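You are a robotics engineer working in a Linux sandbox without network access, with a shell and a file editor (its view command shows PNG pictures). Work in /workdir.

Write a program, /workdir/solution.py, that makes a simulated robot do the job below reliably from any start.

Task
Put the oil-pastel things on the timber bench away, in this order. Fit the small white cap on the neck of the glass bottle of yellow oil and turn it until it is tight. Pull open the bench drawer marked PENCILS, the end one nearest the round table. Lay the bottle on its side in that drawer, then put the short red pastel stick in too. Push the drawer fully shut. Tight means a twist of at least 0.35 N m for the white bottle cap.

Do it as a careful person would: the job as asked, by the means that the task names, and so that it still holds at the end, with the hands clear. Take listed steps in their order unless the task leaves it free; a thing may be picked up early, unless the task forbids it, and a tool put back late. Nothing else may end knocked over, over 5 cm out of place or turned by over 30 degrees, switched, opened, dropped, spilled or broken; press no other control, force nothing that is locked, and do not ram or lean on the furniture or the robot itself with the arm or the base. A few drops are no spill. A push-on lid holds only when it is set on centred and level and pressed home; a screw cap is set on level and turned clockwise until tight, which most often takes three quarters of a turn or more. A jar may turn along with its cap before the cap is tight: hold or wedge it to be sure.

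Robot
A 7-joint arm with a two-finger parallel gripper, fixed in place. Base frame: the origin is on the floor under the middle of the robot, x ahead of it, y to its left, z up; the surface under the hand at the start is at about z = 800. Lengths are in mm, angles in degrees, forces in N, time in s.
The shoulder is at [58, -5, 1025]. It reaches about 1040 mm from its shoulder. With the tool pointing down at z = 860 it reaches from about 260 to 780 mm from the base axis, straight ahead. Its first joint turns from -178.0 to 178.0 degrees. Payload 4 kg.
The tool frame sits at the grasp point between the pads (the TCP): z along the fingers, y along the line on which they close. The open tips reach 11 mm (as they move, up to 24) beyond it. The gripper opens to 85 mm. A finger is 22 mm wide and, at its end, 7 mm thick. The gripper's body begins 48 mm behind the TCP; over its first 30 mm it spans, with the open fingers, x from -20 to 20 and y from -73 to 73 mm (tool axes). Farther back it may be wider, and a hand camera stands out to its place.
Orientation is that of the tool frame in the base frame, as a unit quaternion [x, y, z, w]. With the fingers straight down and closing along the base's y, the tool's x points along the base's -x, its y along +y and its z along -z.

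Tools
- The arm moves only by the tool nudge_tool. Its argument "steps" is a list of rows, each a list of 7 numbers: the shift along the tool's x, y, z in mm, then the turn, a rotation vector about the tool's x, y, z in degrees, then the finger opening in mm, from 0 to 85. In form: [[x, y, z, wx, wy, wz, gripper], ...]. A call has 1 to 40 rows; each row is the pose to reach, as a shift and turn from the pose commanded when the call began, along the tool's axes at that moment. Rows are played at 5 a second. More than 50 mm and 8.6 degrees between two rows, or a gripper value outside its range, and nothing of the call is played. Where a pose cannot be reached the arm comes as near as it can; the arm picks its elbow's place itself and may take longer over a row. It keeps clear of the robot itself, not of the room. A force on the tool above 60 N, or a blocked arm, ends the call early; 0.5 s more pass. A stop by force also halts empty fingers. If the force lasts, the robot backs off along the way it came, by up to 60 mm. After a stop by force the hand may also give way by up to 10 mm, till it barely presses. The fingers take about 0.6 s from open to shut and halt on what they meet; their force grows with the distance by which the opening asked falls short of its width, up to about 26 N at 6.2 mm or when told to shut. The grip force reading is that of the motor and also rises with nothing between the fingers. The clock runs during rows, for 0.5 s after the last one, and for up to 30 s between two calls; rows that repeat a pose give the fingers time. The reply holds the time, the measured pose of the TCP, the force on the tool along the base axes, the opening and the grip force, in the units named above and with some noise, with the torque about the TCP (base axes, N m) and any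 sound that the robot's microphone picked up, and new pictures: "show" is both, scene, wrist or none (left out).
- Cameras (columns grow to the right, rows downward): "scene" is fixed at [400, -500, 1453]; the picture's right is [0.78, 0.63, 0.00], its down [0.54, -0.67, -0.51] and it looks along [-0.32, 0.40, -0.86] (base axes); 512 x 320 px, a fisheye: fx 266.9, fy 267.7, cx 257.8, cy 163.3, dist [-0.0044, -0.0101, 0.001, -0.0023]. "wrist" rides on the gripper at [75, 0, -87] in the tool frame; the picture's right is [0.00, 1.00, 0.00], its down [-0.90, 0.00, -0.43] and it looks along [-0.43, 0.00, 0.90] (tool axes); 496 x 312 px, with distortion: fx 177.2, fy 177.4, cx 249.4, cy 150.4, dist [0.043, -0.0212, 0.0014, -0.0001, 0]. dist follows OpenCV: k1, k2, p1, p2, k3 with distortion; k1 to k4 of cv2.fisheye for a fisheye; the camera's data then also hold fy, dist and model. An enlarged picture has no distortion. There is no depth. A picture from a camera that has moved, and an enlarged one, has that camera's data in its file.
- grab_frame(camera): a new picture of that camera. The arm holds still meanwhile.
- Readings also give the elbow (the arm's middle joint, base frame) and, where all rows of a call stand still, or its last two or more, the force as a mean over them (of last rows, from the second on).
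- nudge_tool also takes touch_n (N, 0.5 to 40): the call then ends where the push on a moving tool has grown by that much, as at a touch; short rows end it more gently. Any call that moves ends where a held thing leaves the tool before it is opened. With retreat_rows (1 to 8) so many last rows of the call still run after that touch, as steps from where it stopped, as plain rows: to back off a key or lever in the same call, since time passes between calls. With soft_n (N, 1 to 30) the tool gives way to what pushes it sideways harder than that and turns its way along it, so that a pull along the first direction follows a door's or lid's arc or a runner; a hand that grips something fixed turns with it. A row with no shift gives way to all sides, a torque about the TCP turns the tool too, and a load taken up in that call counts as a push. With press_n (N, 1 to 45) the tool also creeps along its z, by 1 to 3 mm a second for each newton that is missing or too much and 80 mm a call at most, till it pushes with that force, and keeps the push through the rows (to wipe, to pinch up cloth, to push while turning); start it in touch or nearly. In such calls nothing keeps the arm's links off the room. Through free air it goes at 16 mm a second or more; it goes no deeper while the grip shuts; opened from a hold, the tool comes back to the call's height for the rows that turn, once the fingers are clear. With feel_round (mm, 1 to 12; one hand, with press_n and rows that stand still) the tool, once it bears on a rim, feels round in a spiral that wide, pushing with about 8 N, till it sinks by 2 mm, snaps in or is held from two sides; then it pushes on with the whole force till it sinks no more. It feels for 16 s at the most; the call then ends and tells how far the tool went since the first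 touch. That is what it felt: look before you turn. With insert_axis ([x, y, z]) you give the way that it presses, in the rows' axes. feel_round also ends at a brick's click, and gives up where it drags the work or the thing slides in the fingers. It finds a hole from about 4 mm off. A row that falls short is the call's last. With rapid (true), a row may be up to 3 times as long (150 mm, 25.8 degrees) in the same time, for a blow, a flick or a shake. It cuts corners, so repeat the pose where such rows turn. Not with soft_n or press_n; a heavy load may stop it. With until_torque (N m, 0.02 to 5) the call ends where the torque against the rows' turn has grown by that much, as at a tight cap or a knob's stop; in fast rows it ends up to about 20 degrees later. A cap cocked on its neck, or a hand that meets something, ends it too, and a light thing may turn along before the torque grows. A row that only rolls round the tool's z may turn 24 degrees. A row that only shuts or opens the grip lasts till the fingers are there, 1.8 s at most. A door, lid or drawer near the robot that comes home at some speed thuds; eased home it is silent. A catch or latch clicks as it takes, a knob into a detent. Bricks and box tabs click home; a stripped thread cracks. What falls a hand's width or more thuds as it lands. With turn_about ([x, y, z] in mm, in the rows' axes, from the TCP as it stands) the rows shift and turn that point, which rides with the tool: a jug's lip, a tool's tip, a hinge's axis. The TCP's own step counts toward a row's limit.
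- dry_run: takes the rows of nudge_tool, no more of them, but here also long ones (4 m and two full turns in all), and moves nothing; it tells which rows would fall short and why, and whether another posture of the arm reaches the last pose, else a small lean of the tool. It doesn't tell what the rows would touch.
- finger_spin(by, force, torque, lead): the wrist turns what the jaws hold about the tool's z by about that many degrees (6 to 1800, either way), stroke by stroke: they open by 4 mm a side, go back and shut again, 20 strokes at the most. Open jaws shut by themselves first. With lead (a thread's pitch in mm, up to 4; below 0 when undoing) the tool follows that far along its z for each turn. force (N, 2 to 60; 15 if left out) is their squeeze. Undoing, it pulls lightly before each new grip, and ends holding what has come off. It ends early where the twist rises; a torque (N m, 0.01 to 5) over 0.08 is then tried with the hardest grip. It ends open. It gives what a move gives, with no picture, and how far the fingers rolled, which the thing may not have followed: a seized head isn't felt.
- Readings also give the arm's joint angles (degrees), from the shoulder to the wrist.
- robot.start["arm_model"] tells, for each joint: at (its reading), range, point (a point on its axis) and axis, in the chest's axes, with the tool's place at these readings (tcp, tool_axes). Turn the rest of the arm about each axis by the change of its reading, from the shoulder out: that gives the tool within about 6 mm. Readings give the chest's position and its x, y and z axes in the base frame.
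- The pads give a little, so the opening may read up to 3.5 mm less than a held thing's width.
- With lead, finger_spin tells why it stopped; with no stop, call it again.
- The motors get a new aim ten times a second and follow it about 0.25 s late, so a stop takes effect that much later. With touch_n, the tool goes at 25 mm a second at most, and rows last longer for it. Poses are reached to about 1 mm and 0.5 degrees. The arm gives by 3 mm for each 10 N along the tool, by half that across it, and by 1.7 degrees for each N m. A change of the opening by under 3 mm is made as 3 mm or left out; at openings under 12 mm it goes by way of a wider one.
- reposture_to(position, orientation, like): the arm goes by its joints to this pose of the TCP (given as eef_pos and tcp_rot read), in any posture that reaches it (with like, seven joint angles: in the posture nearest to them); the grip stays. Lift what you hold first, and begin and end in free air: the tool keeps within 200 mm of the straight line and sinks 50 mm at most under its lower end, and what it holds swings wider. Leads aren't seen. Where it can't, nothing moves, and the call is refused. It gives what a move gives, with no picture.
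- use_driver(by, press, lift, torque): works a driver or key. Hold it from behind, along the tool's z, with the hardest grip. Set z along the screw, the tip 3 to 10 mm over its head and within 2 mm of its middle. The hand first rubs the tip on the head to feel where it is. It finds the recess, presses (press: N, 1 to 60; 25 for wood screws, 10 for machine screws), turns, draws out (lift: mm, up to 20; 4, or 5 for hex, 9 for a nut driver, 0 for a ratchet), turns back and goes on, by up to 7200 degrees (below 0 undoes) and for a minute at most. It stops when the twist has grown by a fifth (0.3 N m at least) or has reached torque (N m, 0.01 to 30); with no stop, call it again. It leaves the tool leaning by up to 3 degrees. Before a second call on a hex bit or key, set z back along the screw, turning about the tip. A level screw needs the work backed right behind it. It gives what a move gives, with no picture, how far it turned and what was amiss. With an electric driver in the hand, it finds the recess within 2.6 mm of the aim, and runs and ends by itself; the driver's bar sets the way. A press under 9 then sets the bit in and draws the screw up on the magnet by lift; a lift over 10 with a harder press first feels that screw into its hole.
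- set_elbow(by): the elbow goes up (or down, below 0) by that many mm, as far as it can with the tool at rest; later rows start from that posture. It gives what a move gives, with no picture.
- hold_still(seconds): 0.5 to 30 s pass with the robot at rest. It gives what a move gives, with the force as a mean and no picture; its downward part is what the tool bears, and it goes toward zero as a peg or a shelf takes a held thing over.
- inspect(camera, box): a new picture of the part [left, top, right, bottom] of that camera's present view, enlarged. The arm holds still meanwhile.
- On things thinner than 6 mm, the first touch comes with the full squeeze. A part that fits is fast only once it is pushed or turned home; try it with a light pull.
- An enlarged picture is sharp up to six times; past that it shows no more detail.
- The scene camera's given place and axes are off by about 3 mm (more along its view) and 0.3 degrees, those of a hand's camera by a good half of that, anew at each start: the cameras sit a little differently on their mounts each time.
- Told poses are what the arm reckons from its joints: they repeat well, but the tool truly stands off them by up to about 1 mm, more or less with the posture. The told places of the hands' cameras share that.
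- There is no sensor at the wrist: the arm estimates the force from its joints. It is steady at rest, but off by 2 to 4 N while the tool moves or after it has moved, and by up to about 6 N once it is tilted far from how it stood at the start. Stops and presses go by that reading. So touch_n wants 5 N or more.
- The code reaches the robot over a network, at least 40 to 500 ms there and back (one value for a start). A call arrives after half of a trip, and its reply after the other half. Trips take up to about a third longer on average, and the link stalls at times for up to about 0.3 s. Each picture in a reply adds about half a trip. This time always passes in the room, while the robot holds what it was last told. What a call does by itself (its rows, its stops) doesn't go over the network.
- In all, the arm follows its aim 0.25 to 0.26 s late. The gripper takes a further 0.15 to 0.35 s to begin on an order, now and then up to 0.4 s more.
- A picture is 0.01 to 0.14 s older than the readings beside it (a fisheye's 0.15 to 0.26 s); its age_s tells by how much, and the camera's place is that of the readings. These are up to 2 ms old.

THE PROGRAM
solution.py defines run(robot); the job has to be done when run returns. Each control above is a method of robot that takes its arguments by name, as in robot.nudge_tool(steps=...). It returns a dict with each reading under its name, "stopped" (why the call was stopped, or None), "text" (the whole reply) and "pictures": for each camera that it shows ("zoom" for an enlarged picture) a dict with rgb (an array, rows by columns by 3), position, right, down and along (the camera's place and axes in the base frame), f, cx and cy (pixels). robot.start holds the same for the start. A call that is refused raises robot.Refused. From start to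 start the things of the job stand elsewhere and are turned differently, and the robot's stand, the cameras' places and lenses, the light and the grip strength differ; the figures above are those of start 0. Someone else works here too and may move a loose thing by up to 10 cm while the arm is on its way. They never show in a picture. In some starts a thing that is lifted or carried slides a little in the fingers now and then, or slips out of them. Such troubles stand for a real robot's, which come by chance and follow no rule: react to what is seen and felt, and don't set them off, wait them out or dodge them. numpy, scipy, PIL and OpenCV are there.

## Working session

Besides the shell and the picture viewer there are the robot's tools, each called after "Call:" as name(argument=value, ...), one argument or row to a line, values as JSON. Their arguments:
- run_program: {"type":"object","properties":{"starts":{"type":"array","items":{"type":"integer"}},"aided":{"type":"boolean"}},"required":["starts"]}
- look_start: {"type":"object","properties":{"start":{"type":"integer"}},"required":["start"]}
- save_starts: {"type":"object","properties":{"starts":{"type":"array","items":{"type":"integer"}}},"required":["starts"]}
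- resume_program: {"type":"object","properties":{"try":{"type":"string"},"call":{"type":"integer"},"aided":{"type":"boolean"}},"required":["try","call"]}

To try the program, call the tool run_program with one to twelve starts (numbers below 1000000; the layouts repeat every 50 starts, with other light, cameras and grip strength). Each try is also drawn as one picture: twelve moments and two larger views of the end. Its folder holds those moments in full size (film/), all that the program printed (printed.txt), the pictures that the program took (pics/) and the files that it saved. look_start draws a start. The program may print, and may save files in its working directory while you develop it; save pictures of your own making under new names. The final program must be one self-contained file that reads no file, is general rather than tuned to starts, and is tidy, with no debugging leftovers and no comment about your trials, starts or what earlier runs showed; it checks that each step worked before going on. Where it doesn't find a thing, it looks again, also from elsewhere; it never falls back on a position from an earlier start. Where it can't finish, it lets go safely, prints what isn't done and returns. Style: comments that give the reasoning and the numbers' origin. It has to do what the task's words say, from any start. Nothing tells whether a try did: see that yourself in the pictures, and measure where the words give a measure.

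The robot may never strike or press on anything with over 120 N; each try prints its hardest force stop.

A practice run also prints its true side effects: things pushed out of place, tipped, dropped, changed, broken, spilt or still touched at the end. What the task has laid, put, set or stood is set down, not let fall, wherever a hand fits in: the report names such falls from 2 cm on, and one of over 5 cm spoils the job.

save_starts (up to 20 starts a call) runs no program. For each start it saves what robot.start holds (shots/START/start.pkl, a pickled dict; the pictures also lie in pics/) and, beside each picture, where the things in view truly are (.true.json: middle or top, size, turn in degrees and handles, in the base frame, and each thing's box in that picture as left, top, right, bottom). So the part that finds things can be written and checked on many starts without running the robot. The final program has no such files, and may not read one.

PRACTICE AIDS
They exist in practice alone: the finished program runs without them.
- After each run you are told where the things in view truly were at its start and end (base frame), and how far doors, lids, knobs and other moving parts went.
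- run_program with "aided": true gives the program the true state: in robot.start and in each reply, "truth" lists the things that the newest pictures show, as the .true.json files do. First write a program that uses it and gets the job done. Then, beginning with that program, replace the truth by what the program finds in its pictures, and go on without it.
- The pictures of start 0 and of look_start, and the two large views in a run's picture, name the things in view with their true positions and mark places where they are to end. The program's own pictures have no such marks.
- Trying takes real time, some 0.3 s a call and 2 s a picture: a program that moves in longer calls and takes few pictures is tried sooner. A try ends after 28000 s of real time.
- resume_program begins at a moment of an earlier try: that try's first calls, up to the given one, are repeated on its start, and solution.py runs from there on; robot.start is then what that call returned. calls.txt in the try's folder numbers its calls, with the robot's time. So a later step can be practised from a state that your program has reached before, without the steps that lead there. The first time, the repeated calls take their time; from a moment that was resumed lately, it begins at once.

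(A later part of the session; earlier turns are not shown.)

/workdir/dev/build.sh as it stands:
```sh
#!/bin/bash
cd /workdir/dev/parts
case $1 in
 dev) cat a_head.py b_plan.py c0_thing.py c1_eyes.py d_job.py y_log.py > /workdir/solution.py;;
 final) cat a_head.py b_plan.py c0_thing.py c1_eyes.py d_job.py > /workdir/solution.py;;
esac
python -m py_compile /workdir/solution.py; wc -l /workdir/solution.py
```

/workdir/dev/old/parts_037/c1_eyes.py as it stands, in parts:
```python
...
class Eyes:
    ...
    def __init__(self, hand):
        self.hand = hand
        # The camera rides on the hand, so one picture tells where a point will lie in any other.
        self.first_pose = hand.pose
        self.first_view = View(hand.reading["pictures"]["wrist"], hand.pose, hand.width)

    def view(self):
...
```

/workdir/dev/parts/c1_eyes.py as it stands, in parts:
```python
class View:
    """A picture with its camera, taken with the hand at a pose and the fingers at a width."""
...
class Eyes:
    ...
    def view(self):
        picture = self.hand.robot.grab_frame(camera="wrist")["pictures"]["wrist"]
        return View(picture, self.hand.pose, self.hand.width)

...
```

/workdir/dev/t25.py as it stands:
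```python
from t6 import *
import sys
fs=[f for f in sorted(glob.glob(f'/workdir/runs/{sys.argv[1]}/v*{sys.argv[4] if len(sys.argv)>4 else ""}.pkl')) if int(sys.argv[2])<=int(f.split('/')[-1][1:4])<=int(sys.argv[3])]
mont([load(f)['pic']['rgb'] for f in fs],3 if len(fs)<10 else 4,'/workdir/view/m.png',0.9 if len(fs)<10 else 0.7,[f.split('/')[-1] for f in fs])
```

Call:
run_program(
  starts=[232,233,234,235,236,237,238,239,5252,71303,402664,900715],
)

```text
start 232: the program crashed; ended at 1 s after 1 calls; force stops 0; side effects: none; picture: runs/041_start232/film.png
truly, at the start (base frame, mm): linseed oil bottle middle [740.0, -339.0, 871.0], turned -60.0 degrees; pencils drawer middle [717.0, -198.0, 670.0], slid to 0.0 (shut 0.0, open 340.0); dark red pastel middle [776.0, -244.0, 806.0], turned -9.0 degrees; white bottle cap middle [799.0, -21.0, 811.0], turned -135.0 degrees
truly, at the end (base frame, mm): linseed oil bottle middle [740.0, -339.0, 871.0], turned -60.0 degrees; pencils drawer middle [717.0, -198.0, 670.0], slid to 0.0 (shut 0.0, open 340.0); dark red pastel middle [776.0, -244.0, 806.0], turned -9.0 degrees; white bottle cap middle [799.0, -21.0, 811.0], turned -135.0 degrees
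truly, parts that move: pencils drawer slides from 0 (shut) to 340 (open) mm: 0 at the start, 0 to 0 on the way, 0 at the end
Traceback (most recent call last):
  File "solution.py", line 1695, in run
    _run(Log(robot))
    ~~~~^^^^^^^^^^^^
  File "solution.py", line 1624, in run
    job = Job(robot)
  File "solution.py", line 1691, in __init__
    def __init__(s, r): JOB[0] = s; _Job.__init__(s, r)
                                    ~~~~~~~~~~~~~^^^^^^
  File "solution.py", line 920, in __init__
    self.eyes = Eyes(self.hand)
                ~~~~^^^^^^^^^^^
  File "solution.py", line 784, in __init__
    self.first_pose, self.first_view = hand.pose, self.view()
                                                  ~~~~~~~~~^^
  File "solution.py", line 787, in view
    picture = self.hand.robot.grab_frame(camera="wrist")["pictures"]["wrist"]
              ~~~~~~~~~~~~~~~~~~~~~~~~~~^^^^^^^^^^^^^^^^
  File "solution.py", line 1666, in call
    pickle.dump(dict(pic=pic, truth=dict(TRUTH), pose=j.hand.pose, width=j.hand.width, pulled=j.pulled, capped=j.capped, bench=j.bench, things={k: tuple(t) for k, t in j.things.items()}),
                                                                                              ^^^^^^^^
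AttributeError: 'Job' object has no attribute 'pulled'

start 233: the program crashed; ended at 0 s after 1 calls; force stops 0; side effects: none; picture: runs/041_start233/film.png
truly, at the start (base frame, mm): linseed oil bottle middle [866.0, -75.0, 871.0], turned -146.0 degrees; pencils drawer middle [697.0, -233.0, 670.0], slid to 0.0 (shut 0.0, open 340.0); dark red pastel middle [839.0, -269.0, 806.0], turned -124.0 degrees; white bottle cap middle [630.0, -50.0, 811.0], turned -90.0 degrees
truly, at the end (base frame, mm): linseed oil bottle middle [866.0, -75.0, 871.0], turned -146.0 degrees; pencils drawer middle [697.0, -233.0, 670.0], slid to 0.0 (shut 0.0, open 340.0); dark red pastel middle [839.0, -269.0, 806.0], turned -124.0 degrees; white bottle cap middle [630.0, -50.0, 811.0], turned -90.0 degrees
truly, parts that move: pencils drawer slides from 0 (shut) to 340 (open) mm: 0 at the start, 0 to 0 on the way, 0 at the end
Traceback (most recent call last):
  File "solution.py", line 1695, in run
    _run(Log(robot))
    ~~~~^^^^^^^^^^^^
  File "solution.py", line 1624, in run
    job = Job(robot)
  File "solution.py", line 1691, in __init__
    def __init__(s, r): JOB[0] = s; _Job.__init__(s, r)
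                                    ~~~~~~~~~~~~~^^^^^^
  File "solution.py", line 920, in __init__
    self.eyes = Eyes(self.hand)
                ~~~~^^^^^^^^^^^
  File "solution.py", line 784, in __init__
    self.first_pose, self.first_view = hand.pose, self.view()
                                                  ~~~~~~~~~^^
  File "solution.py", line 787, in view
    picture = self.hand.robot.grab_frame(camera="wrist")["pictures"]["wrist"]
              ~~~~~~~~~~~~~~~~~~~~~~~~~~^^^^^^^^^^^^^^^^
  File "solution.py", line 1666, in call
    pickle.dump(dict(pic=pic, truth=dict(TRUTH), pose=j.hand.pose, width=j.hand.width, pulled=j.pulled, capped=j.capped, bench=j.bench, things={k: tuple(t) for k, t in j.things.items()}),
                                                                                              ^^^^^^^^
AttributeError: 'Job' object has no attribute 'pulled'

start 234: the program crashed; ended at 0 s after 1 calls; force stops 0; side effects: none; picture: runs/041_start234/film.png
truly, at the start (base frame, mm): linseed oil bottle middle [601.0, 316.0, 871.0], turned 9.0 degrees; pencils drawer middle [799.0, 329.0, 670.0], slid to 0.0 (shut 0.0, open 340.0); dark red pastel middle [703.0, 466.0, 806.0], turned 137.0 degrees
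truly, at the end (base frame, mm): linseed oil bottle middle [601.0, 316.0, 871.0], turned 9.0 degrees; pencils drawer middle [799.0, 329.0, 670.0], slid to 0.0 (shut 0.0, open 340.0); dark red pastel middle [703.0, 466.0, 806.0], turned 137.0 degrees
truly, parts that move: pencils drawer slides from 0 (shut) to 340 (open) mm: 0 at the start, 0 to 0 on the way, 0 at the end
Traceback (most recent call last):
  File "solution.py", line 1695, in run
    _run(Log(robot))
    ~~~~^^^^^^^^^^^^
  File "solution.py", line 1624, in run
    job = Job(robot)
  File "solution.py", line 1691, in __init__
    def __init__(s, r): JOB[0] = s; _Job.__init__(s, r)
                                    ~~~~~~~~~~~~~^^^^^^
  File "solution.py", line 920, in __init__
    self.eyes = Eyes(self.hand)
                ~~~~^^^^^^^^^^^
  File "solution.py", line 784, in __init__
    self.first_pose, self.first_view = hand.pose, self.view()
                                                  ~~~~~~~~~^^
  File "solution.py", line 787, in view
    picture = self.hand.robot.grab_frame(camera="wrist")["pictures"]["wrist"]
              ~~~~~~~~~~~~~~~~~~~~~~~~~~^^^^^^^^^^^^^^^^
  File "solution.py", line 1666, in call
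    pickle.dump(dict(pic=pic, truth=dict(TRUTH), pose=j.hand.pose, width=j.hand.width, pulled=j.pulled, capped=j.capped, bench=j.bench, things={k: tuple(t) for k, t in j.things.items()}),
                                                                                              ^^^^^^^^
AttributeError: 'Job' object has no attribute 'pulled'

start 235: the program crashed; ended at 0 s after 1 calls; force stops 0; side effects: none; picture: runs/041_start235/film.png
truly, at the start (base frame, mm): linseed oil bottle middle [456.0, 698.0, 871.0], turned -153.0 degrees; pencils drawer middle [374.0, 682.0, 670.0], slid to 0.0 (shut 0.0, open 340.0); dark red pastel middle [401.0, 814.0, 806.0], turned 108.0 degrees
truly, at the end (base frame, mm): linseed oil bottle middle [456.0, 698.0, 871.0], turned -153.0 degrees; pencils drawer middle [374.0, 682.0, 670.0], slid to 0.0 (shut 0.0, open 340.0); dark red pastel middle [401.0, 814.0, 806.0], turned 108.0 degrees
truly, parts that move: pencils drawer slides from 0 (shut) to 340 (open) mm: 0 at the start, 0 to 0 on the way, 0 at the end
Traceback (most recent call last):
  File "solution.py", line 1695, in run
    _run(Log(robot))
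    ~~~~^^^^^^^^^^^^
  File "solution.py", line 1624, in run
    job = Job(robot)
  File "solution.py", line 1691, in __init__
    def __init__(s, r): JOB[0] = s; _Job.__init__(s, r)
                                    ~~~~~~~~~~~~~^^^^^^
  File "solution.py", line 920, in __init__
    self.eyes = Eyes(self.hand)
                ~~~~^^^^^^^^^^^
  File "solution.py", line 784, in __init__
    self.first_pose, self.first_view = hand.pose, self.view()
                                                  ~~~~~~~~~^^
  File "solution.py", line 787, in view
    picture = self.hand.robot.grab_frame(camera="wrist")["pictures"]["wrist"]
              ~~~~~~~~~~~~~~~~~~~~~~~~~~^^^^^^^^^^^^^^^^
  File "solution.py", line 1666, in call
    pickle.dump(dict(pic=pic, truth=dict(TRUTH), pose=j.hand.pose, width=j.hand.width, pulled=j.pulled, capped=j.capped, bench=j.bench, things={k: tuple(t) for k, t in j.things.items()}),
                                                                                              ^^^^^^^^
AttributeError: 'Job' object has no attribute 'pulled'

start 236: the program crashed; ended at 0 s after 1 calls; force stops 0; side effects: none; picture: runs/041_start236/film.png
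truly, at the start (base frame, mm): linseed oil bottle middle [814.0, -329.0, 871.0], turned -129.0 degrees; pencils drawer middle [682.0, -304.0, 670.0], slid to 0.0 (shut 0.0, open 340.0); dark red pastel middle [697.0, -514.0, 806.0], turned 145.0 degrees
truly, at the end (base frame, mm): linseed oil bottle middle [814.0, -329.0, 871.0], turned -129.0 degrees; pencils drawer middle [682.0, -304.0, 670.0], slid to 0.0 (shut 0.0, open 340.0); dark red pastel middle [697.0, -514.0, 806.0], turned 145.0 degrees
truly, parts that move: pencils drawer slides from 0 (shut) to 340 (open) mm: 0 at the start, 0 to 0 on the way, 0 at the end
Traceback (most recent call last):
  File "solution.py", line 1695, in run
    _run(Log(robot))
    ~~~~^^^^^^^^^^^^
  File "solution.py", line 1624, in run
    job = Job(robot)
  File "solution.py", line 1691, in __init__
    def __init__(s, r): JOB[0] = s; _Job.__init__(s, r)
                                    ~~~~~~~~~~~~~^^^^^^
  File "solution.py", line 920, in __init__
    self.eyes = Eyes(self.hand)
                ~~~~^^^^^^^^^^^
  File "solution.py", line 784, in __init__
    self.first_pose, self.first_view = hand.pose, self.view()
                                                  ~~~~~~~~~^^
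  File "solution.py", line 787, in view
    picture = self.hand.robot.grab_frame(camera="wrist")["pictures"]["wrist"]
              ~~~~~~~~~~~~~~~~~~~~~~~~~~^^^^^^^^^^^^^^^^
  File "solution.py", line 1666, in call
    pickle.dump(dict(pic=pic, truth=dict(TRUTH), pose=j.hand.pose, width=j.hand.width, pulled=j.pulled, capped=j.capped, bench=j.bench, things={k: tuple(t) for k, t in j.things.items()}),
                                                                                              ^^^^^^^^
AttributeError: 'Job' object has no attribute 'pulled'

start 237: the program crashed; ended at 0 s after 1 calls; force stops 0; side effects: none; picture: runs/041_start237/film.png
truly, at the start (base frame, mm): linseed oil bottle middle [869.0, -326.0, 871.0], turned 128.0 degrees; pencils drawer middle [682.0, -233.0, 670.0], slid to 0.0 (shut 0.0, open 340.0); dark red pastel middle [552.0, -277.0, 806.0], turned 51.0 degrees
truly, at the end (base frame, mm): linseed oil bottle middle [869.0, -326.0, 871.0], turned 128.0 degrees; pencils drawer middle [682.0, -233.0, 670.0], slid to 0.0 (shut 0.0, open 340.0); dark red pastel middle [552.0, -277.0, 806.0], turned 51.0 degrees
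truly, parts that move: pencils drawer slides from 0 (shut) to 340 (open) mm: 0 at the start, 0 to 0 on the way, 0 at the end
Traceback (most recent call last):
  File "solution.py", line 1695, in run
    _run(Log(robot))
    ~~~~^^^^^^^^^^^^
  File "solution.py", line 1624, in run
    job = Job(robot)
  File "solution.py", line 1691, in __init__
    def __init__(s, r): JOB[0] = s; _Job.__init__(s, r)
                                    ~~~~~~~~~~~~~^^^^^^
  File "solution.py", line 920, in __init__
    self.eyes = Eyes(self.hand)
                ~~~~^^^^^^^^^^^
  File "solution.py", line 784, in __init__
    self.first_pose, self.first_view = hand.pose, self.view()
                                                  ~~~~~~~~~^^
  File "solution.py", line 787, in view
    picture = self.hand.robot.grab_frame(camera="wrist")["pictures"]["wrist"]
              ~~~~~~~~~~~~~~~~~~~~~~~~~~^^^^^^^^^^^^^^^^
  File "solution.py", line 1666, in call
    pickle.dump(dict(pic=pic, truth=dict(TRUTH), pose=j.hand.pose, width=j.hand.width, pulled=j.pulled, capped=j.capped, bench=j.bench, things={k: tuple(t) for k, t in j.things.items()}),
                                                                                              ^^^^^^^^
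AttributeError: 'Job' object has no attribute 'pulled'

start 238: the program crashed; ended at 1 s after 1 calls; force stops 0; side effects: none; picture: runs/041_start238/film.png
truly, at the start (base frame, mm): linseed oil bottle middle [751.0, -21.0, 871.0], turned -141.0 degrees; pencils drawer middle [753.0, 121.0, 670.0], slid to 0.0 (shut 0.0, open 340.0); dark red pastel middle [856.0, 228.0, 806.0], turned 102.0 degrees
truly, at the end (base frame, mm): linseed oil bottle middle [751.0, -21.0, 871.0], turned -141.0 degrees; pencils drawer middle [753.0, 121.0, 670.0], slid to 0.0 (shut 0.0, open 340.0); dark red pastel middle [856.0, 228.0, 806.0], turned 102.0 degrees
truly, parts that move: pencils drawer slides from 0 (shut) to 340 (open) mm: 0 at the start, 0 to 0 on the way, 0 at the end
Traceback (most recent call last):
  File "solution.py", line 1695, in run
    _run(Log(robot))
    ~~~~^^^^^^^^^^^^
  File "solution.py", line 1624, in run
    job = Job(robot)
  File "solution.py", line 1691, in __init__
    def __init__(s, r): JOB[0] = s; _Job.__init__(s, r)
                                    ~~~~~~~~~~~~~^^^^^^
  File "solution.py", line 920, in __init__
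    self.eyes = Eyes(self.hand)
                ~~~~^^^^^^^^^^^
  File "solution.py", line 784, in __init__
    self.first_pose, self.first_view = hand.pose, self.view()
                                                  ~~~~~~~~~^^
  File "solution.py", line 787, in view
    picture = self.hand.robot.grab_frame(camera="wrist")["pictures"]["wrist"]
              ~~~~~~~~~~~~~~~~~~~~~~~~~~^^^^^^^^^^^^^^^^
  File "solution.py", line 1666, in call
    pickle.dump(dict(pic=pic, truth=dict(TRUTH), pose=j.hand.pose, width=j.hand.width, pulled=j.pulled, capped=j.capped, bench=j.bench, things={k: tuple(t) for k, t in j.things.items()}),
                                                                                              ^^^^^^^^
AttributeError: 'Job' object has no attribute 'pulled'

start 239: the program crashed; ended at 0 s after 1 calls; force stops 0; side effects: none; picture: runs/041_start239/film.png
truly, at the start (base frame, mm): linseed oil bottle middle [830.0, -11.0, 871.0], turned -142.0 degrees; pencils drawer middle [799.0, -237.0, 670.0], slid to 0.0 (shut 0.0, open 340.0); dark red pastel middle [721.0, -294.0, 806.0], turned 86.0 degrees
truly, at the end (base frame, mm): linseed oil bottle middle [830.0, -11.0, 871.0], turned -142.0 degrees; pencils drawer middle [799.0, -237.0, 670.0], slid to 0.0 (shut 0.0, open 340.0); dark red pastel middle [721.0, -294.0, 806.0], turned 86.0 degrees
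truly, parts that move: pencils drawer slides from 0 (shut) to 340 (open) mm: 0 at the start, 0 to 0 on the way, 0 at the end
Traceback (most recent call last):
  File "solution.py", line 1695, in run
    _run(Log(robot))
    ~~~~^^^^^^^^^^^^
  File "solution.py", line 1624, in run
    job = Job(robot)
  File "solution.py", line 1691, in __init__
    def __init__(s, r): JOB[0] = s; _Job.__init__(s, r)
                                    ~~~~~~~~~~~~~^^^^^^
  File "solution.py", line 920, in __init__
    self.eyes = Eyes(self.hand)
                ~~~~^^^^^^^^^^^
  File "solution.py", line 784, in __init__
    self.first_pose, self.first_view = hand.pose, self.view()
                                                  ~~~~~~~~~^^
  File "solution.py", line 787, in view
    picture = self.hand.robot.grab_frame(camera="wrist")["pictures"]["wrist"]
              ~~~~~~~~~~~~~~~~~~~~~~~~~~^^^^^^^^^^^^^^^^
  File "solution.py", line 1666, in call
    pickle.dump(dict(pic=pic, truth=dict(TRUTH), pose=j.hand.pose, width=j.hand.width, pulled=j.pulled, capped=j.capped, bench=j.bench, things={k: tuple(t) for k, t in j.things.items()}),
                                                                                              ^^^^^^^^
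AttributeError: 'Job' object has no attribute 'pulled'

start 5252: the program crashed; ended at 1 s after 1 calls; force stops 0; side effects: none; picture: runs/041_start5252/film.png
truly, at the start (base frame, mm): linseed oil bottle middle [526.0, -724.0, 871.0], turned 31.0 degrees; pencils drawer middle [318.0, -647.0, 670.0], slid to 0.0 (shut 0.0, open 340.0)
truly, at the end (base frame, mm): linseed oil bottle middle [526.0, -724.0, 871.0], turned 31.0 degrees; pencils drawer middle [318.0, -647.0, 670.0], slid to 0.0 (shut 0.0, open 340.0)
truly, parts that move: pencils drawer slides from 0 (shut) to 340 (open) mm: 0 at the start, 0 to 0 on the way, 0 at the end
Traceback (most recent call last):
  File "solution.py", line 1695, in run
    _run(Log(robot))
    ~~~~^^^^^^^^^^^^
  File "solution.py", line 1624, in run
    job = Job(robot)
  File "solution.py", line 1691, in __init__
    def __init__(s, r): JOB[0] = s; _Job.__init__(s, r)
                                    ~~~~~~~~~~~~~^^^^^^
  File "solution.py", line 920, in __init__
    self.eyes = Eyes(self.hand)
                ~~~~^^^^^^^^^^^
  File "solution.py", line 784, in __init__
    self.first_pose, self.first_view = hand.pose, self.view()
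                                                  ~~~~~~~~~^^
  File "solution.py", line 787, in view
    picture = self.hand.robot.grab_frame(camera="wrist")["pictures"]["wrist"]
              ~~~~~~~~~~~~~~~~~~~~~~~~~~^^^^^^^^^^^^^^^^
  File "solution.py", line 1666, in call
    pickle.dump(dict(pic=pic, truth=dict(TRUTH), pose=j.hand.pose, width=j.hand.width, pulled=j.pulled, capped=j.capped, bench=j.bench, things={k: tuple(t) for k, t in j.things.items()}),
                                                                                              ^^^^^^^^
AttributeError: 'Job' object has no attribute 'pulled'

start 71303: the program crashed; ended at 0 s after 1 calls; force stops 0; side effects: none; picture: runs/041_start71303/film.png
truly, at the start (base frame, mm): linseed oil bottle middle [646.0, 342.0, 871.0], turned 49.0 degrees; pencils drawer middle [799.0, 329.0, 670.0], slid to 0.0 (shut 0.0, open 340.0); dark red pastel middle [868.0, 47.0, 806.0], turned -39.0 degrees
truly, at the end (base frame, mm): linseed oil bottle middle [646.0, 342.0, 871.0], turned 49.0 degrees; pencils drawer middle [799.0, 329.0, 670.0], slid to 0.0 (shut 0.0, open 340.0); dark red pastel middle [868.0, 47.0, 806.0], turned -39.0 degrees
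truly, parts that move: pencils drawer slides from 0 (shut) to 340 (open) mm: 0 at the start, 0 to 0 on the way, 0 at the end
Traceback (most recent call last):
  File "solution.py", line 1695, in run
    _run(Log(robot))
    ~~~~^^^^^^^^^^^^
  File "solution.py", line 1624, in run
    job = Job(robot)
  File "solution.py", line 1691, in __init__
    def __init__(s, r): JOB[0] = s; _Job.__init__(s, r)
                                    ~~~~~~~~~~~~~^^^^^^
  File "solution.py", line 920, in __init__
    self.eyes = Eyes(self.hand)
                ~~~~^^^^^^^^^^^
  File "solution.py", line 784, in __init__
    self.first_pose, self.first_view = hand.pose, self.view()
                                                  ~~~~~~~~~^^
  File "solution.py", line 787, in view
    picture = self.hand.robot.grab_frame(camera="wrist")["pictures"]["wrist"]
              ~~~~~~~~~~~~~~~~~~~~~~~~~~^^^^^^^^^^^^^^^^
  File "solution.py", line 1666, in call
    pickle.dump(dict(pic=pic, truth=dict(TRUTH), pose=j.hand.pose, width=j.hand.width, pulled=j.pulled, capped=j.capped, bench=j.bench, things={k: tuple(t) for k, t in j.things.items()}),
                                                                                              ^^^^^^^^
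AttributeError: 'Job' object has no attribute 'pulled'

start 402664: the program crashed; ended at 1 s after 1 calls; force stops 0; side effects: none; picture: runs/041_start402664/film.png
truly, at the start (base frame, mm): linseed oil bottle middle [902.0, -71.0, 871.0], turned 140.0 degrees; pencils drawer middle [799.0, -308.0, 670.0], slid to 0.0 (shut 0.0, open 340.0); dark red pastel middle [682.0, -277.0, 806.0], turned -95.0 degrees; white bottle cap middle [622.0, -226.0, 811.0], turned -45.0 degrees
truly, at the end (base frame, mm): linseed oil bottle middle [902.0, -71.0, 871.0], turned 140.0 degrees; pencils drawer middle [799.0, -308.0, 670.0], slid to 0.0 (shut 0.0, open 340.0); dark red pastel middle [682.0, -277.0, 806.0], turned -95.0 degrees; white bottle cap middle [622.0, -226.0, 811.0], turned -45.0 degrees
truly, parts that move: pencils drawer slides from 0 (shut) to 340 (open) mm: 0 at the start, 0 to 0 on the way, 0 at the end
Traceback (most recent call last):
  File "solution.py", line 1695, in run
    _run(Log(robot))
    ~~~~^^^^^^^^^^^^
  File "solution.py", line 1624, in run
    job = Job(robot)
  File "solution.py", line 1691, in __init__
    def __init__(s, r): JOB[0] = s; _Job.__init__(s, r)
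                                    ~~~~~~~~~~~~~^^^^^^
  File "solution.py", line 920, in __init__
    self.eyes = Eyes(self.hand)
                ~~~~^^^^^^^^^^^
  File "solution.py", line 784, in __init__
    self.first_pose, self.first_view = hand.pose, self.view()
                                                  ~~~~~~~~~^^
  File "solution.py", line 787, in view
    picture = self.hand.robot.grab_frame(camera="wrist")["pictures"]["wrist"]
              ~~~~~~~~~~~~~~~~~~~~~~~~~~^^^^^^^^^^^^^^^^
  File "solution.py", line 1666, in call
    pickle.dump(dict(pic=pic, truth=dict(TRUTH), pose=j.hand.pose, width=j.hand.width, pulled=j.pulled, capped=j.capped, bench=j.bench, things={k: tuple(t) for k, t in j.things.items()}),
                                                                                              ^^^^^^^^
AttributeError: 'Job' object has no attribute 'pulled'

start 900715: the program crashed; ended at 0 s after 1 calls; force stops 0; side effects: none; picture: runs/041_start900715/film.png
truly, at the start (base frame, mm): linseed oil bottle middle [591.0, -234.0, 871.0], turned 172.0 degrees; pencils drawer middle [697.0, -233.0, 670.0], slid to 0.0 (shut 0.0, open 340.0); dark red pastel middle [812.0, -126.0, 806.0], turned 171.0 degrees; white bottle cap middle [630.0, -50.0, 811.0], turned -90.0 degrees
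truly, at the end (base frame, mm): linseed oil bottle middle [591.0, -234.0, 871.0], turned 172.0 degrees; pencils drawer middle [697.0, -233.0, 670.0], slid to 0.0 (shut 0.0, open 340.0); dark red pastel middle [812.0, -126.0, 806.0], turned 171.0 degrees; white bottle cap middle [630.0, -50.0, 811.0], turned -90.0 degrees
truly, parts that move: pencils drawer slides from 0 (shut) to 340 (open) mm: 0 at the start, 0 to 0 on the way, 0 at the end
Traceback (most recent call last):
  File "solution.py", line 1695, in run
    _run(Log(robot))
    ~~~~^^^^^^^^^^^^
  File "solution.py", line 1624, in run
    job = Job(robot)
  File "solution.py", line 1691, in __init__
    def __init__(s, r): JOB[0] = s; _Job.__init__(s, r)
                                    ~~~~~~~~~~~~~^^^^^^
  File "solution.py", line 920, in __init__
    self.eyes = Eyes(self.hand)
                ~~~~^^^^^^^^^^^
  File "solution.py", line 784, in __init__
    self.first_pose, self.first_view = hand.pose, self.view()
                                                  ~~~~~~~~~^^
  File "solution.py", line 787, in view
    picture = self.hand.robot.grab_frame(camera="wrist")["pictures"]["wrist"]
              ~~~~~~~~~~~~~~~~~~~~~~~~~~^^^^^^^^^^^^^^^^
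  File "solution.py", line 1666, in call
    pickle.dump(dict(pic=pic, truth=dict(TRUTH), pose=j.hand.pose, width=j.hand.width, pulled=j.pulled, capped=j.capped, bench=j.bench, things={k: tuple(t) for k, t in j.things.items()}),
                                                                                              ^^^^^^^^
AttributeError: 'Job' object has no attribute 'pulled'
```

```bash
cd /workdir/dev; python - <<'E'
p='/workdir/dev/parts/c1_eyes.py'
s=open(p).read()
new='''        self.first_pose = hand.pose
        self.first_view = View(hand.reading["pictures"]["wrist"], hand.pose, hand.width)
'''
old='''        self.first_pose, self.first_view = hand.pose, self.view()
'''
assert old in s
open(p,'w').write(s.replace(old,new))
E
./build.sh dev; diff /workdir/solution.py /workdir/runs/040_start221/solution.py && echo same; rm -rf old/parts_041; cp -r parts old/parts_040
```

```text
1696 /workdir/solution.py
same
```

Call:
run_program(
  starts=[282,283,284,285,286,287,288,289,5253,71304,402665,900716],
)

```text
start 282: the program ran to its end; ended at 501 s after 255 calls; force stops 0; side effects: none; picture: runs/042_start282/film.png
truly, at the start (base frame, mm): linseed oil bottle middle [740.0, -339.0, 871.0], turned -60.0 degrees; pencils drawer middle [717.0, -198.0, 670.0], slid to 0.0 (shut 0.0, open 340.0); dark red pastel middle [776.0, -244.0, 806.0], turned -9.0 degrees
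truly, at the end (base frame, mm): pencils drawer middle [717.0, -198.0, 670.0], slid to -0.0 (shut 0.0, open 340.0)
truly, parts that move: pencils drawer slides from 0 (shut) to 340 (open) mm: 0 at the start, 0 to 297.8 on the way, -0 at the end; rags drawer slides from 0 (shut) to 340 (open) mm: 0 at the start, 0 to 0 on the way, 0 at the end; easel board turns from 0 (shut) to 65 (open) degrees: -0 at the start, -0 to -0 on the way, -0 at the end
!! stop 45 go<move_on_bench<rearrange<cap_bottle stopped in row 10: the held thing left the tool; the commanded pose is now the measured one
!! let go 49
!! stop 169 go<lay_bottle stopped in row 6: the held thing left the tool; the commanded pose is now the measured one
!! let go 173

start 283: the program ran to its end; ended at 400 s after 174 calls; force stops 0; side effects: none; picture: runs/042_start283/film.png
truly, at the start (base frame, mm): linseed oil bottle middle [866.0, -75.0, 871.0], turned -146.0 degrees; pencils drawer middle [697.0, -233.0, 670.0], slid to 0.0 (shut 0.0, open 340.0); dark red pastel middle [839.0, -269.0, 806.0], turned -124.0 degrees; white bottle cap middle [630.0, -50.0, 811.0], turned -90.0 degrees
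truly, at the end (base frame, mm): pencils drawer middle [697.0, -233.0, 670.0], slid to 0.1 (shut 0.0, open 340.0)
truly, parts that move: pencils drawer slides from 0 (shut) to 340 (open) mm: 0 at the start, 0 to 298.2 on the way, 0.1 at the end; rags drawer slides from 0 (shut) to 340 (open) mm: 0 at the start, 0 to 0 on the way, 0 at the end
!! torque 0.27

start 284: the program ran to its end; ended at 380 s after 187 calls; force stops 0; side effects: none; picture: runs/042_start284/film.png
truly, at the start (base frame, mm): linseed oil bottle middle [601.0, 316.0, 871.0], turned 9.0 degrees; pencils drawer middle [799.0, 329.0, 670.0], slid to 0.0 (shut 0.0, open 340.0); dark red pastel middle [703.0, 466.0, 806.0], turned 137.0 degrees
truly, at the end (base frame, mm): pencils drawer middle [799.0, 329.0, 670.0], slid to 0.0 (shut 0.0, open 340.0)
truly, parts that move: pencils drawer slides from 0 (shut) to 340 (open) mm: 0 at the start, 0 to 298.1 on the way, 0 at the end; rags drawer slides from 0 (shut) to 340 (open) mm: 0 at the start, 0 to 0 on the way, 0 at the end

start 285: the program ran to its end; ended at 455 s after 257 calls; force stops 0; side effects: none; picture: runs/042_start285/film.png
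truly, at the start (base frame, mm): linseed oil bottle middle [456.0, 698.0, 871.0], turned -153.0 degrees; pencils drawer middle [374.0, 682.0, 670.0], slid to 0.0 (shut 0.0, open 340.0); dark red pastel middle [401.0, 814.0, 806.0], turned 108.0 degrees
truly, at the end (base frame, mm): pencils drawer middle [374.0, 682.0, 670.0], slid to -0.0 (shut 0.0, open 340.0)
truly, parts that move: pencils drawer slides from 0 (shut) to 340 (open) mm: 0 at the start, 0 to 280.3 on the way, -0 at the end; rags drawer slides from 0 (shut) to 340 (open) mm: 0 at the start, 0 to 0 on the way, 0 at the end; easel board turns from 0 (shut) to 65 (open) degrees: -0 at the start, -0 to -0 on the way, -0 at the end
!! again bottle [174.6 413.5 667. ] [159.6 419.5 667. ]
!! again pastel [382.9 548.4 806. ] [382.9 547.4 806. ]

start 286: the program ran to its end; ended at 440 s after 222 calls; force stops 0; side effects: none; picture: runs/042_start286/film.png
truly, at the start (base frame, mm): linseed oil bottle middle [814.0, -329.0, 871.0], turned -129.0 degrees; pencils drawer middle [682.0, -304.0, 670.0], slid to 0.0 (shut 0.0, open 340.0); dark red pastel middle [697.0, -514.0, 806.0], turned 145.0 degrees
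truly, at the end (base frame, mm): pencils drawer middle [682.0, -304.0, 670.0], slid to 0.0 (shut 0.0, open 340.0)
truly, parts that move: pencils drawer slides from 0 (shut) to 340 (open) mm: 0 at the start, 0 to 298.1 on the way, 0 at the end; rags drawer slides from 0 (shut) to 340 (open) mm: 0 at the start, 0 to 0 on the way, 0 at the end; easel board turns from 0 (shut) to 65 (open) degrees: -0 at the start, -0 to -0 on the way, -0 at the end
!! again pastel [ 504.2 -381.8  806. ] [ 508.2 -382.8  806. ]

start 287: the program ran to its end; ended at 362 s after 195 calls; force stops 0; side effects: none; picture: runs/042_start287/film.png
truly, at the start (base frame, mm): linseed oil bottle middle [869.0, -326.0, 871.0], turned 128.0 degrees; pencils drawer middle [682.0, -233.0, 670.0], slid to 0.0 (shut 0.0, open 340.0); dark red pastel middle [552.0, -277.0, 806.0], turned 51.0 degrees
truly, at the end (base frame, mm): pencils drawer middle [682.0, -233.0, 670.0], slid to -0.0 (shut 0.0, open 340.0)
truly, parts that move: pencils drawer slides from 0 (shut) to 340 (open) mm: 0 at the start, 0 to 298 on the way, -0 at the end; rags drawer slides from 0 (shut) to 340 (open) mm: 0 at the start, 0 to 0 on the way, 0 at the end; easel board turns from 0 (shut) to 65 (open) degrees: -0 at the start, -0 to -0 on the way, -0 at the end

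start 288: the program ran to its end; ended at 322 s after 167 calls; force stops 0; side effects: none; picture: runs/042_start288/film.png
truly, at the start (base frame, mm): linseed oil bottle middle [751.0, -21.0, 871.0], turned -141.0 degrees; pencils drawer middle [753.0, 121.0, 670.0], slid to 0.0 (shut 0.0, open 340.0); dark red pastel middle [856.0, 228.0, 806.0], turned 102.0 degrees
truly, at the end (base frame, mm): pencils drawer middle [753.0, 121.0, 670.0], slid to -0.0 (shut 0.0, open 340.0)
truly, parts that move: pencils drawer slides from 0 (shut) to 340 (open) mm: 0 at the start, 0 to 293.8 on the way, -0 at the end; rags drawer slides from 0 (shut) to 340 (open) mm: 0 at the start, 0 to 0 on the way, 0 at the end; easel board turns from 0 (shut) to 65 (open) degrees: -0 at the start, -0 to -0 on the way, -0 at the end

start 289: the program ran to its end; ended at 272 s after 158 calls; force stops 0; side effects: none; picture: runs/042_start289/film.png
truly, at the start (base frame, mm): linseed oil bottle middle [830.0, -11.0, 871.0], turned -142.0 degrees; pencils drawer middle [799.0, -237.0, 670.0], slid to 0.0 (shut 0.0, open 340.0); dark red pastel middle [721.0, -294.0, 806.0], turned 86.0 degrees
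truly, at the end (base frame, mm): linseed oil bottle middle [691.0, -17.0, 871.0], turned 113.0 degrees; pencils drawer middle [799.0, -237.0, 670.0], slid to 0.0 (shut 0.0, open 340.0); dark red pastel middle [721.0, -294.0, 806.0], turned 86.0 degrees; white bottle cap middle [691.0, -17.0, 936.0], turned -23.0 degrees
truly, parts that move: pencils drawer slides from 0 (shut) to 340 (open) mm: 0 at the start, 0 to 0 on the way, 0 at the end
!! torque 0.34
!! stop 154 go<take_handle<slide_drawer<open_drawer stopped in row 12: the arm was blocked; the commanded pose is now the measured one
Stopped: the arm was stopped on its way. Not done: opening the drawer, laying the bottle in the drawer, putting the pastel in, shutting the drawer.
!! let go 158

start 5253: the program ran to its end; ended at 277 s after 154 calls; force stops 0; side effects: none; picture: runs/042_start5253/film.png
truly, at the start (base frame, mm): linseed oil bottle middle [646.0, 342.0, 871.0], turned 49.0 degrees; pencils drawer middle [799.0, 329.0, 670.0], slid to 0.0 (shut 0.0, open 340.0); dark red pastel middle [868.0, 47.0, 806.0], turned -39.0 degrees
truly, at the end (base frame, mm): pencils drawer middle [799.0, 329.0, 670.0], slid to 0.0 (shut 0.0, open 340.0)
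truly, parts that move: pencils drawer slides from 0 (shut) to 340 (open) mm: 0 at the start, 0 to 298.5 on the way, 0 at the end; rags drawer slides from 0 (shut) to 340 (open) mm: 0 at the start, 0 to 0 on the way, 0 at the end

start 71304: the program ran to its end; ended at 377 s after 195 calls; force stops 0; side effects: none; picture: runs/042_start71304/film.png
truly, at the start (base frame, mm): linseed oil bottle middle [554.0, -647.0, 871.0], turned -47.0 degrees; pencils drawer middle [618.0, -447.0, 670.0], slid to 0.0 (shut 0.0, open 340.0); dark red pastel middle [695.0, -315.0, 806.0], turned 164.0 degrees
truly, at the end (base frame, mm): pencils drawer middle [618.0, -447.0, 670.0], slid to 0.0 (shut 0.0, open 340.0)
truly, parts that move: pencils drawer slides from 0 (shut) to 340 (open) mm: 0 at the start, 0 to 296.8 on the way, 0 at the end; easel board turns from 0 (shut) to 65 (open) degrees: -0 at the start, -0 to -0 on the way, -0 at the end; rags drawer slides from 0 (shut) to 340 (open) mm: 0 at the start, 0 to 0 on the way, 0 at the end

start 402665: the program ran to its end; ended at 295 s after 153 calls; force stops 0; side effects: none; picture: runs/042_start402665/film.png
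truly, at the start (base frame, mm): linseed oil bottle middle [591.0, -234.0, 871.0], turned 172.0 degrees; pencils drawer middle [697.0, -233.0, 670.0], slid to 0.0 (shut 0.0, open 340.0); dark red pastel middle [812.0, -126.0, 806.0], turned 171.0 degrees
truly, at the end (base frame, mm): pencils drawer middle [697.0, -233.0, 670.0], slid to 0.0 (shut 0.0, open 340.0)
truly, parts that move: pencils drawer slides from 0 (shut) to 340 (open) mm: 0 at the start, 0 to 299.1 on the way, 0 at the end; rags drawer slides from 0 (shut) to 340 (open) mm: 0 at the start, 0 to 0 on the way, 0 at the end
!! again pastel [640.1 -80.4 806. ] [639.1 -80.4 806. ]

start 900716: the program ran to its end; ended at 360 s after 177 calls; force stops 0; side effects: none; picture: runs/042_start900716/film.png
truly, at the start (base frame, mm): linseed oil bottle middle [153.0, 981.0, 871.0], turned 9.0 degrees; pencils drawer middle [233.0, 697.0, 670.0], slid to 0.0 (shut 0.0, open 340.0); dark red pastel middle [202.0, 859.0, 806.0], turned -107.0 degrees
truly, at the end (base frame, mm): pencils drawer middle [233.0, 697.0, 670.0], slid to 0.0 (shut 0.0, open 340.0)
truly, parts that move: pencils drawer slides from 0 (shut) to 340 (open) mm: 0 at the start, 0 to 280.1 on the way, 0 at the end; rags drawer slides from 0 (shut) to 340 (open) mm: 0 at the start, 0 to 0 on the way, 0 at the end
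```

```bash
cd /workdir/runs; awk '/^140 /,0' 042_start289/log.txt | cut -c1-230; grep BENCH 042_start289/log.txt; echo; for s in 214 222; do grep -h "take_handle" 0[34]*_start$s/log.txt | head -4 | cut -c1-200; done; grep -h take_handle 030_start139/log.txt 036_start189/log.txt | cut -c1-200| head -12; cd ../dev; python t25.py 042_start289 0 400 _find_handle
```

```text
140 t232 turn_step<tighten_cap<cap_bottle p [698.2, -9.7, 897.6] F [1.9, -0.6, 44.0] M [0.05, 0.61, 0.34] w 85.2 0.1 j [13, 54, 37, 55, -30, 78, -74] 
141 t233 turn_step<tighten_cap<cap_bottle p [698.2, -10.4, 897.5] F [0.8, 0.3, 44.8] M [-0.08, 0.74, 0.55] w 85.2 0.0 j [14, 54, 38, 55, -30, 78, -77] 
142 t235 turn_step<tighten_cap<cap_bottle p [698.1, -11.4, 897.5] F [2.2, 0.0, 45.3] M [-0.17, 0.92, 0.51] w 85.2 0.0 j [14, 54, 38, 55, -31, 78, -81] 
143 t237 turn_step<tighten_cap<cap_bottle p [697.7, -11.8, 897.4] F [-2.7, 0.1, 44.1] M [-0.24, 0.39, 0.53] w 85.2 0.0 j [14, 54, 39, 55, -32, 78, -84] 
144 t239 turn_step<tighten_cap<cap_bottle p [696.9, -13.1, 897.4] F [3.0, 0.2, 44.3] M [-0.28, 0.75, 0.34] w 85.2 0.1 j [14, 54, 40, 55, -32, 78, -88] 
145 t240 turn_step<tighten_cap<cap_bottle p [696.8, -13.7, 897.4] F [3.3, 1.9, 43.5] M [-0.35, 1.1, 0.4] w 85.2 0.1 j [14, 54, 40, 55, -33, 78, -92] 
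146 t242 turn_step<tighten_cap<cap_bottle p [696.9, -13.6, 897.4] F [-1.2, 0.0, 42.2] M [-0.2, 0.69, 0.41] w 85.2 0.0 j [15, 55, 41, 55, -34, 78, -95] 
147 t244 turn_step<tighten_cap<cap_bottle p [696.8, -13.9, 897.4] F [-1.4, 0.6, 48.1] M [-0.16, 0.71, 0.49] w 85.2 0.3 j [15, 55, 42, 56, -34, 78, -99] 
148 t247 turn_step<tighten_cap<cap_bottle p [697.3, -7.2, 900.4] F [-0.2, -0.7, 1.5] M [-0.08, 0.02, -0.08] w 85.2 0.1 j [15, 56, 42, 53, -34, 82, -102] mean force: [-0.47, -0.14, 2.64]
149 t249 go<tighten_cap<cap_bottle p [697.1, -9.7, 928.4] F [-0.2, 2.2, 0.4] M [-0.31, 0.17, -0.04] w 85.2 0.0 j [14, 54, 42, 50, -33, 85, -103] 
  TORQUE 0.51
150 t250 go<cap_bottle p [697.3, -9.7, 995.2] F [0.7, 2.3, 0.3] M [-0.31, 0.23, -0.07] w 85.2 0.1 j [11, 52, 42, 39, -32, 95, -106] 
151 t251 go<cap_bottle p [693.3, -9.9, 1019.0] F [0.0, 1.1, -0.7] M [-0.08, 0.17, -0.01] w 85.2 0.0 j [11, 52, 42, 36, -32, 99, -107] 
152 t256 reposture<travel<travel<take_handle<slide_drawer<open_drawer p [666.5, -4.6, 1040.2] F [0.3, 0.8, -1.0] M [-0.05, 0.02, -0.16] w 85.2 0.0 j [36, 48, 39, 56, 16, 81, -61] 
153 t259 reposture<travel<travel<take_handle<slide_drawer<open_drawer p [701.7, 196.8, 1019.8] F [2.0, 1.4, -0.7] M [-0.15, -0.1, -0.57] w 85.2 0.1 j [59, 54, 33, 72, 51, 62, -21] 
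154 t262 go<take_handle<slide_drawer<open_drawer p [707.3, 202.1, 749.8] F [1.8, 2.5, 0.2] M [-0.11, 0.03, -0.63] w 36.3 0.0 j [57, 82, 32, 66, 50, 55, -43] the wrist leant on something, up to 21 N|stops so far: 1|stopped in row 1
!! stop 154 go<take_handle<slide_drawer<open_drawer stopped in row 12: the arm was blocked; the commanded pose is now the measured one
155 t265 go<take_handle<slide_drawer<open_drawer p [704.4, 202.3, 722.4] F [0.7, 1.2, -1.2] M [-0.18, -0.24, -0.61] w 36.3 0.1 j [58, 85, 32, 65, 50, 54, -45] the wrist leant on something, up to 39 N|hardest press of base, trunk o
Stopped: the arm was stopped on its way. Not done: opening the drawer, laying the bottle in the drawer, putting the pastel in, shutting the drawer.
156 t266 grip<let_go p [703.7, 200.5, 721.9] F [0.5, -0.2, -0.1] M [-0.06, -0.08, -0.38] w 62.4 0.0 j [57, 85, 32, 64, 50, 54, -45] mean force: [0.54, 0.13, -0.5]|the wrist leant on something, up to 13 N|hardest press of base, tru
157 t268 go<let_go p [677.1, 224.9, 735.7] F [3.3, 1.4, 1.7] M [0.21, 0.35, -0.82] w 62.4 0.0 j [61, 83, 31, 66, 48, 57, -45] the wrist leant on something, up to 14 N|hardest press of base, trunk or arm so far: 31 N|stops so far: 
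158 t272 go<let_go p [676.8, 226.7, 1020.3] F [3.1, 1.9, 0.4] M [0.11, 0.11, -0.82] w 62.4 0.0 j [62, 54, 32, 72, 51, 66, -23] hardest press of base, trunk or arm so far: 31 N|stops so far: 2
!! let go 158
  BENCH [967.7 332.7] -45.9 0.31
  BENCH [966.7 331.7] -45.0 0.45

79 t165 reposture<travel<travel<take_handle<slide_drawer<open_drawer p [668.9, -318.0, 1078.5] F [-0.4, 0.3, 0.1] M [-0.2, 0.29, 0.02] w 85.2 0.1 j [-28, 41, 26, 51, -44, 78, -134] 
80 t167 reposture<travel<travel<take_handle<slide_drawer<open_drawer p [592.8, -463.5, 1021.0] F [-1.4, 0.4, 0.6] M [-0.08, 0.18, 0.13] w 85.2 0.0 j [-52, 40, 11, 72, -61, 58, -147] 
81 t171 go<take_handle<slide_drawer<open_drawer p [592.1, -463.7, 736.2] F [-1.2, 0.0, 1.2] M [-0.09, 0.36, 0.24] w 36.4 0.0 j [-58, 66, 0, 80, -83, 41, -109] 
82 PIC zoom<find_handle<see_handle<take_handle<slide_drawer<open_drawer
128 t260 reposture<travel<travel<take_handle<slide_drawer<open_drawer p [671.2, -226.5, 1043.6] F [-0.7, -1.1, -1.0] M [0.43, -0.2, 0.07] w 85.2 0.0 j [-36, 43, 6, 58, -47, 80, -106] 
129 t262 reposture<travel<travel<take_handle<slide_drawer<open_drawer p [578.2, -408.7, 1020.1] F [-0.8, -2.2, 0.6] M [0.29, -0.07, 0.48] w 85.2 0.1 j [-72, 46, -12, 87, -79, 63, -132] 
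130 t266 go<take_handle<slide_drawer<open_drawer p [579.1, -409.8, 710.7] F [-1.6, -1.8, 0.4] M [0.19, -0.26, 0.58] w 36.4 0.0 j [-71, 81, -12, 78, -86, 60, -102] 
131 PIC zoom<find_handle<see_handle<take_handle<slide_drawer<open_drawer
83 t144 reposture<travel<travel<take_handle<slide_drawer<open_drawer p [669.4, -146.2, 1089.2] F [0.9, 1.0, -1.6] M [-0.15, -0.08, 0.07] w 85.0 0.1 j [-30, 39, 6, 56, -45, 86, -113] 
84 t147 reposture<travel<travel<take_handle<slide_drawer<open_drawer p [576.1, -407.2, 1020.1] F [0.8, 0.9, -0.9] M [-0.27, -0.12, 0.34] w 85.0 0.1 j [-72, 46, -12, 88, -79, 63, -131] 
85 t150 go<take_handle<slide_drawer<open_drawer p [575.8, -407.1, 710.4] F [-0.1, 0.0, -0.9] M [-0.33, -0.08, 0.42] w 35.5 0.1 j [-71, 81, -12, 78, -86, 61, -101] 
86 PIC zoom<find_handle<see_handle<take_handle<slide_drawer<open_drawer
87 t151 go<take_handle<slide_drawer<open_drawer p [594.2, -410.6, 704.7] F [-0.3, 0.3, 0.4] M [-0.31, 0.11, 0.45] w 35.5 0.1 j [-69, 82, -12, 75, -87, 60, -104] 
88 t153 feel<take_handle<slide_drawer<open_drawer p [632.0, -399.3, 693.2] F [-1.0, -0.3, -0.3] M [-0.23, -0.07, 0.44] w 35.5 0.2 j [-66, 85, -13, 72, -89, 58, -104] 
89 t155 grip<take_handle<slide_drawer<open_drawer p [631.9, -399.3, 693.3] F [-0.4, -0.3, -0.2] M [-0.26, -0.12, 0.38] w 10.1 28.0 j [-66, 85, -13, 72, -89, 58, -104] mean force: [-0.83, -0.25, -0.25]
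140 t250 reposture<reposture<travel<travel<take_handle<slide_drawer<shut_drawer p [478.1, -551.2, 983.8] F [0.0, 0.5, -0.4] M [-0.04, -0.26, 0.15] w 30.0 0.1 j [-68, 56, 0, 38, -36, 86, 33] 
141 t252 reposture<reposture<travel<travel<take_handle<slide_drawer<shut_drawer p [368.2, -621.2, 1020.7] F [-0.4, -0.5, 0.6] M [-0.17, 0.14, 0.37] w 30.0 0.1 j [-90, 62, -10, 41, -55, 89, 30] 
142 t254 go<take_handle<slide_drawer<shut_drawer p [368.5, -620.7, 719.6] F [-0.9, 1.3, -0.8] M [-0.15, -0.04, 0.27] w 35.9 0.1 j [-90, 89, -10, 37, -54, 78, 50] 
143 PIC zoom<find_handle<see_handle<take_handle<slide_drawer<shut_drawer
144 t256 go<take_handle<slide_drawer<shut_drawer p [384.6, -612.5, 713.6] F [0.3, -0.7, 0.6] M [-0.2, 0.07, 0.33] w 35.9 0.0 j [-89, 88, -11, 40, -54, 76, 51] Traceback (most recent call last):
  File "/workdir/dev/t25.py", line 4, in <module>
    mont([load(f)['pic']['rgb'] for f in fs],3 if len(fs)<10 else 4,'/workdir/view/m.png',0.9 if len(fs)<10 else 0.7,[f.split('/')[-1] for f in fs])
    ~~~~^^^^^^^^^^^^^^^^^^^^^^^^^^^^^^^^^^^^^^^^^^^^^^^^^^^^^^^^^^^^^^^^^^^^^^^^^^^^^^^^^^^^^^^^^^^^^^^^^^^^^^^^^^^^^^^^^^^^^^^^^^^^^^^^^^^^^^^^^^^^
  File "/workdir/dev/vl.py", line 8, in mont
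    h=max(i.shape[0] for i in ims); w=max(i.shape[1] for i in ims); rows=-(-len(ims)//cols)
ValueError: max() iterable argument is empty
```

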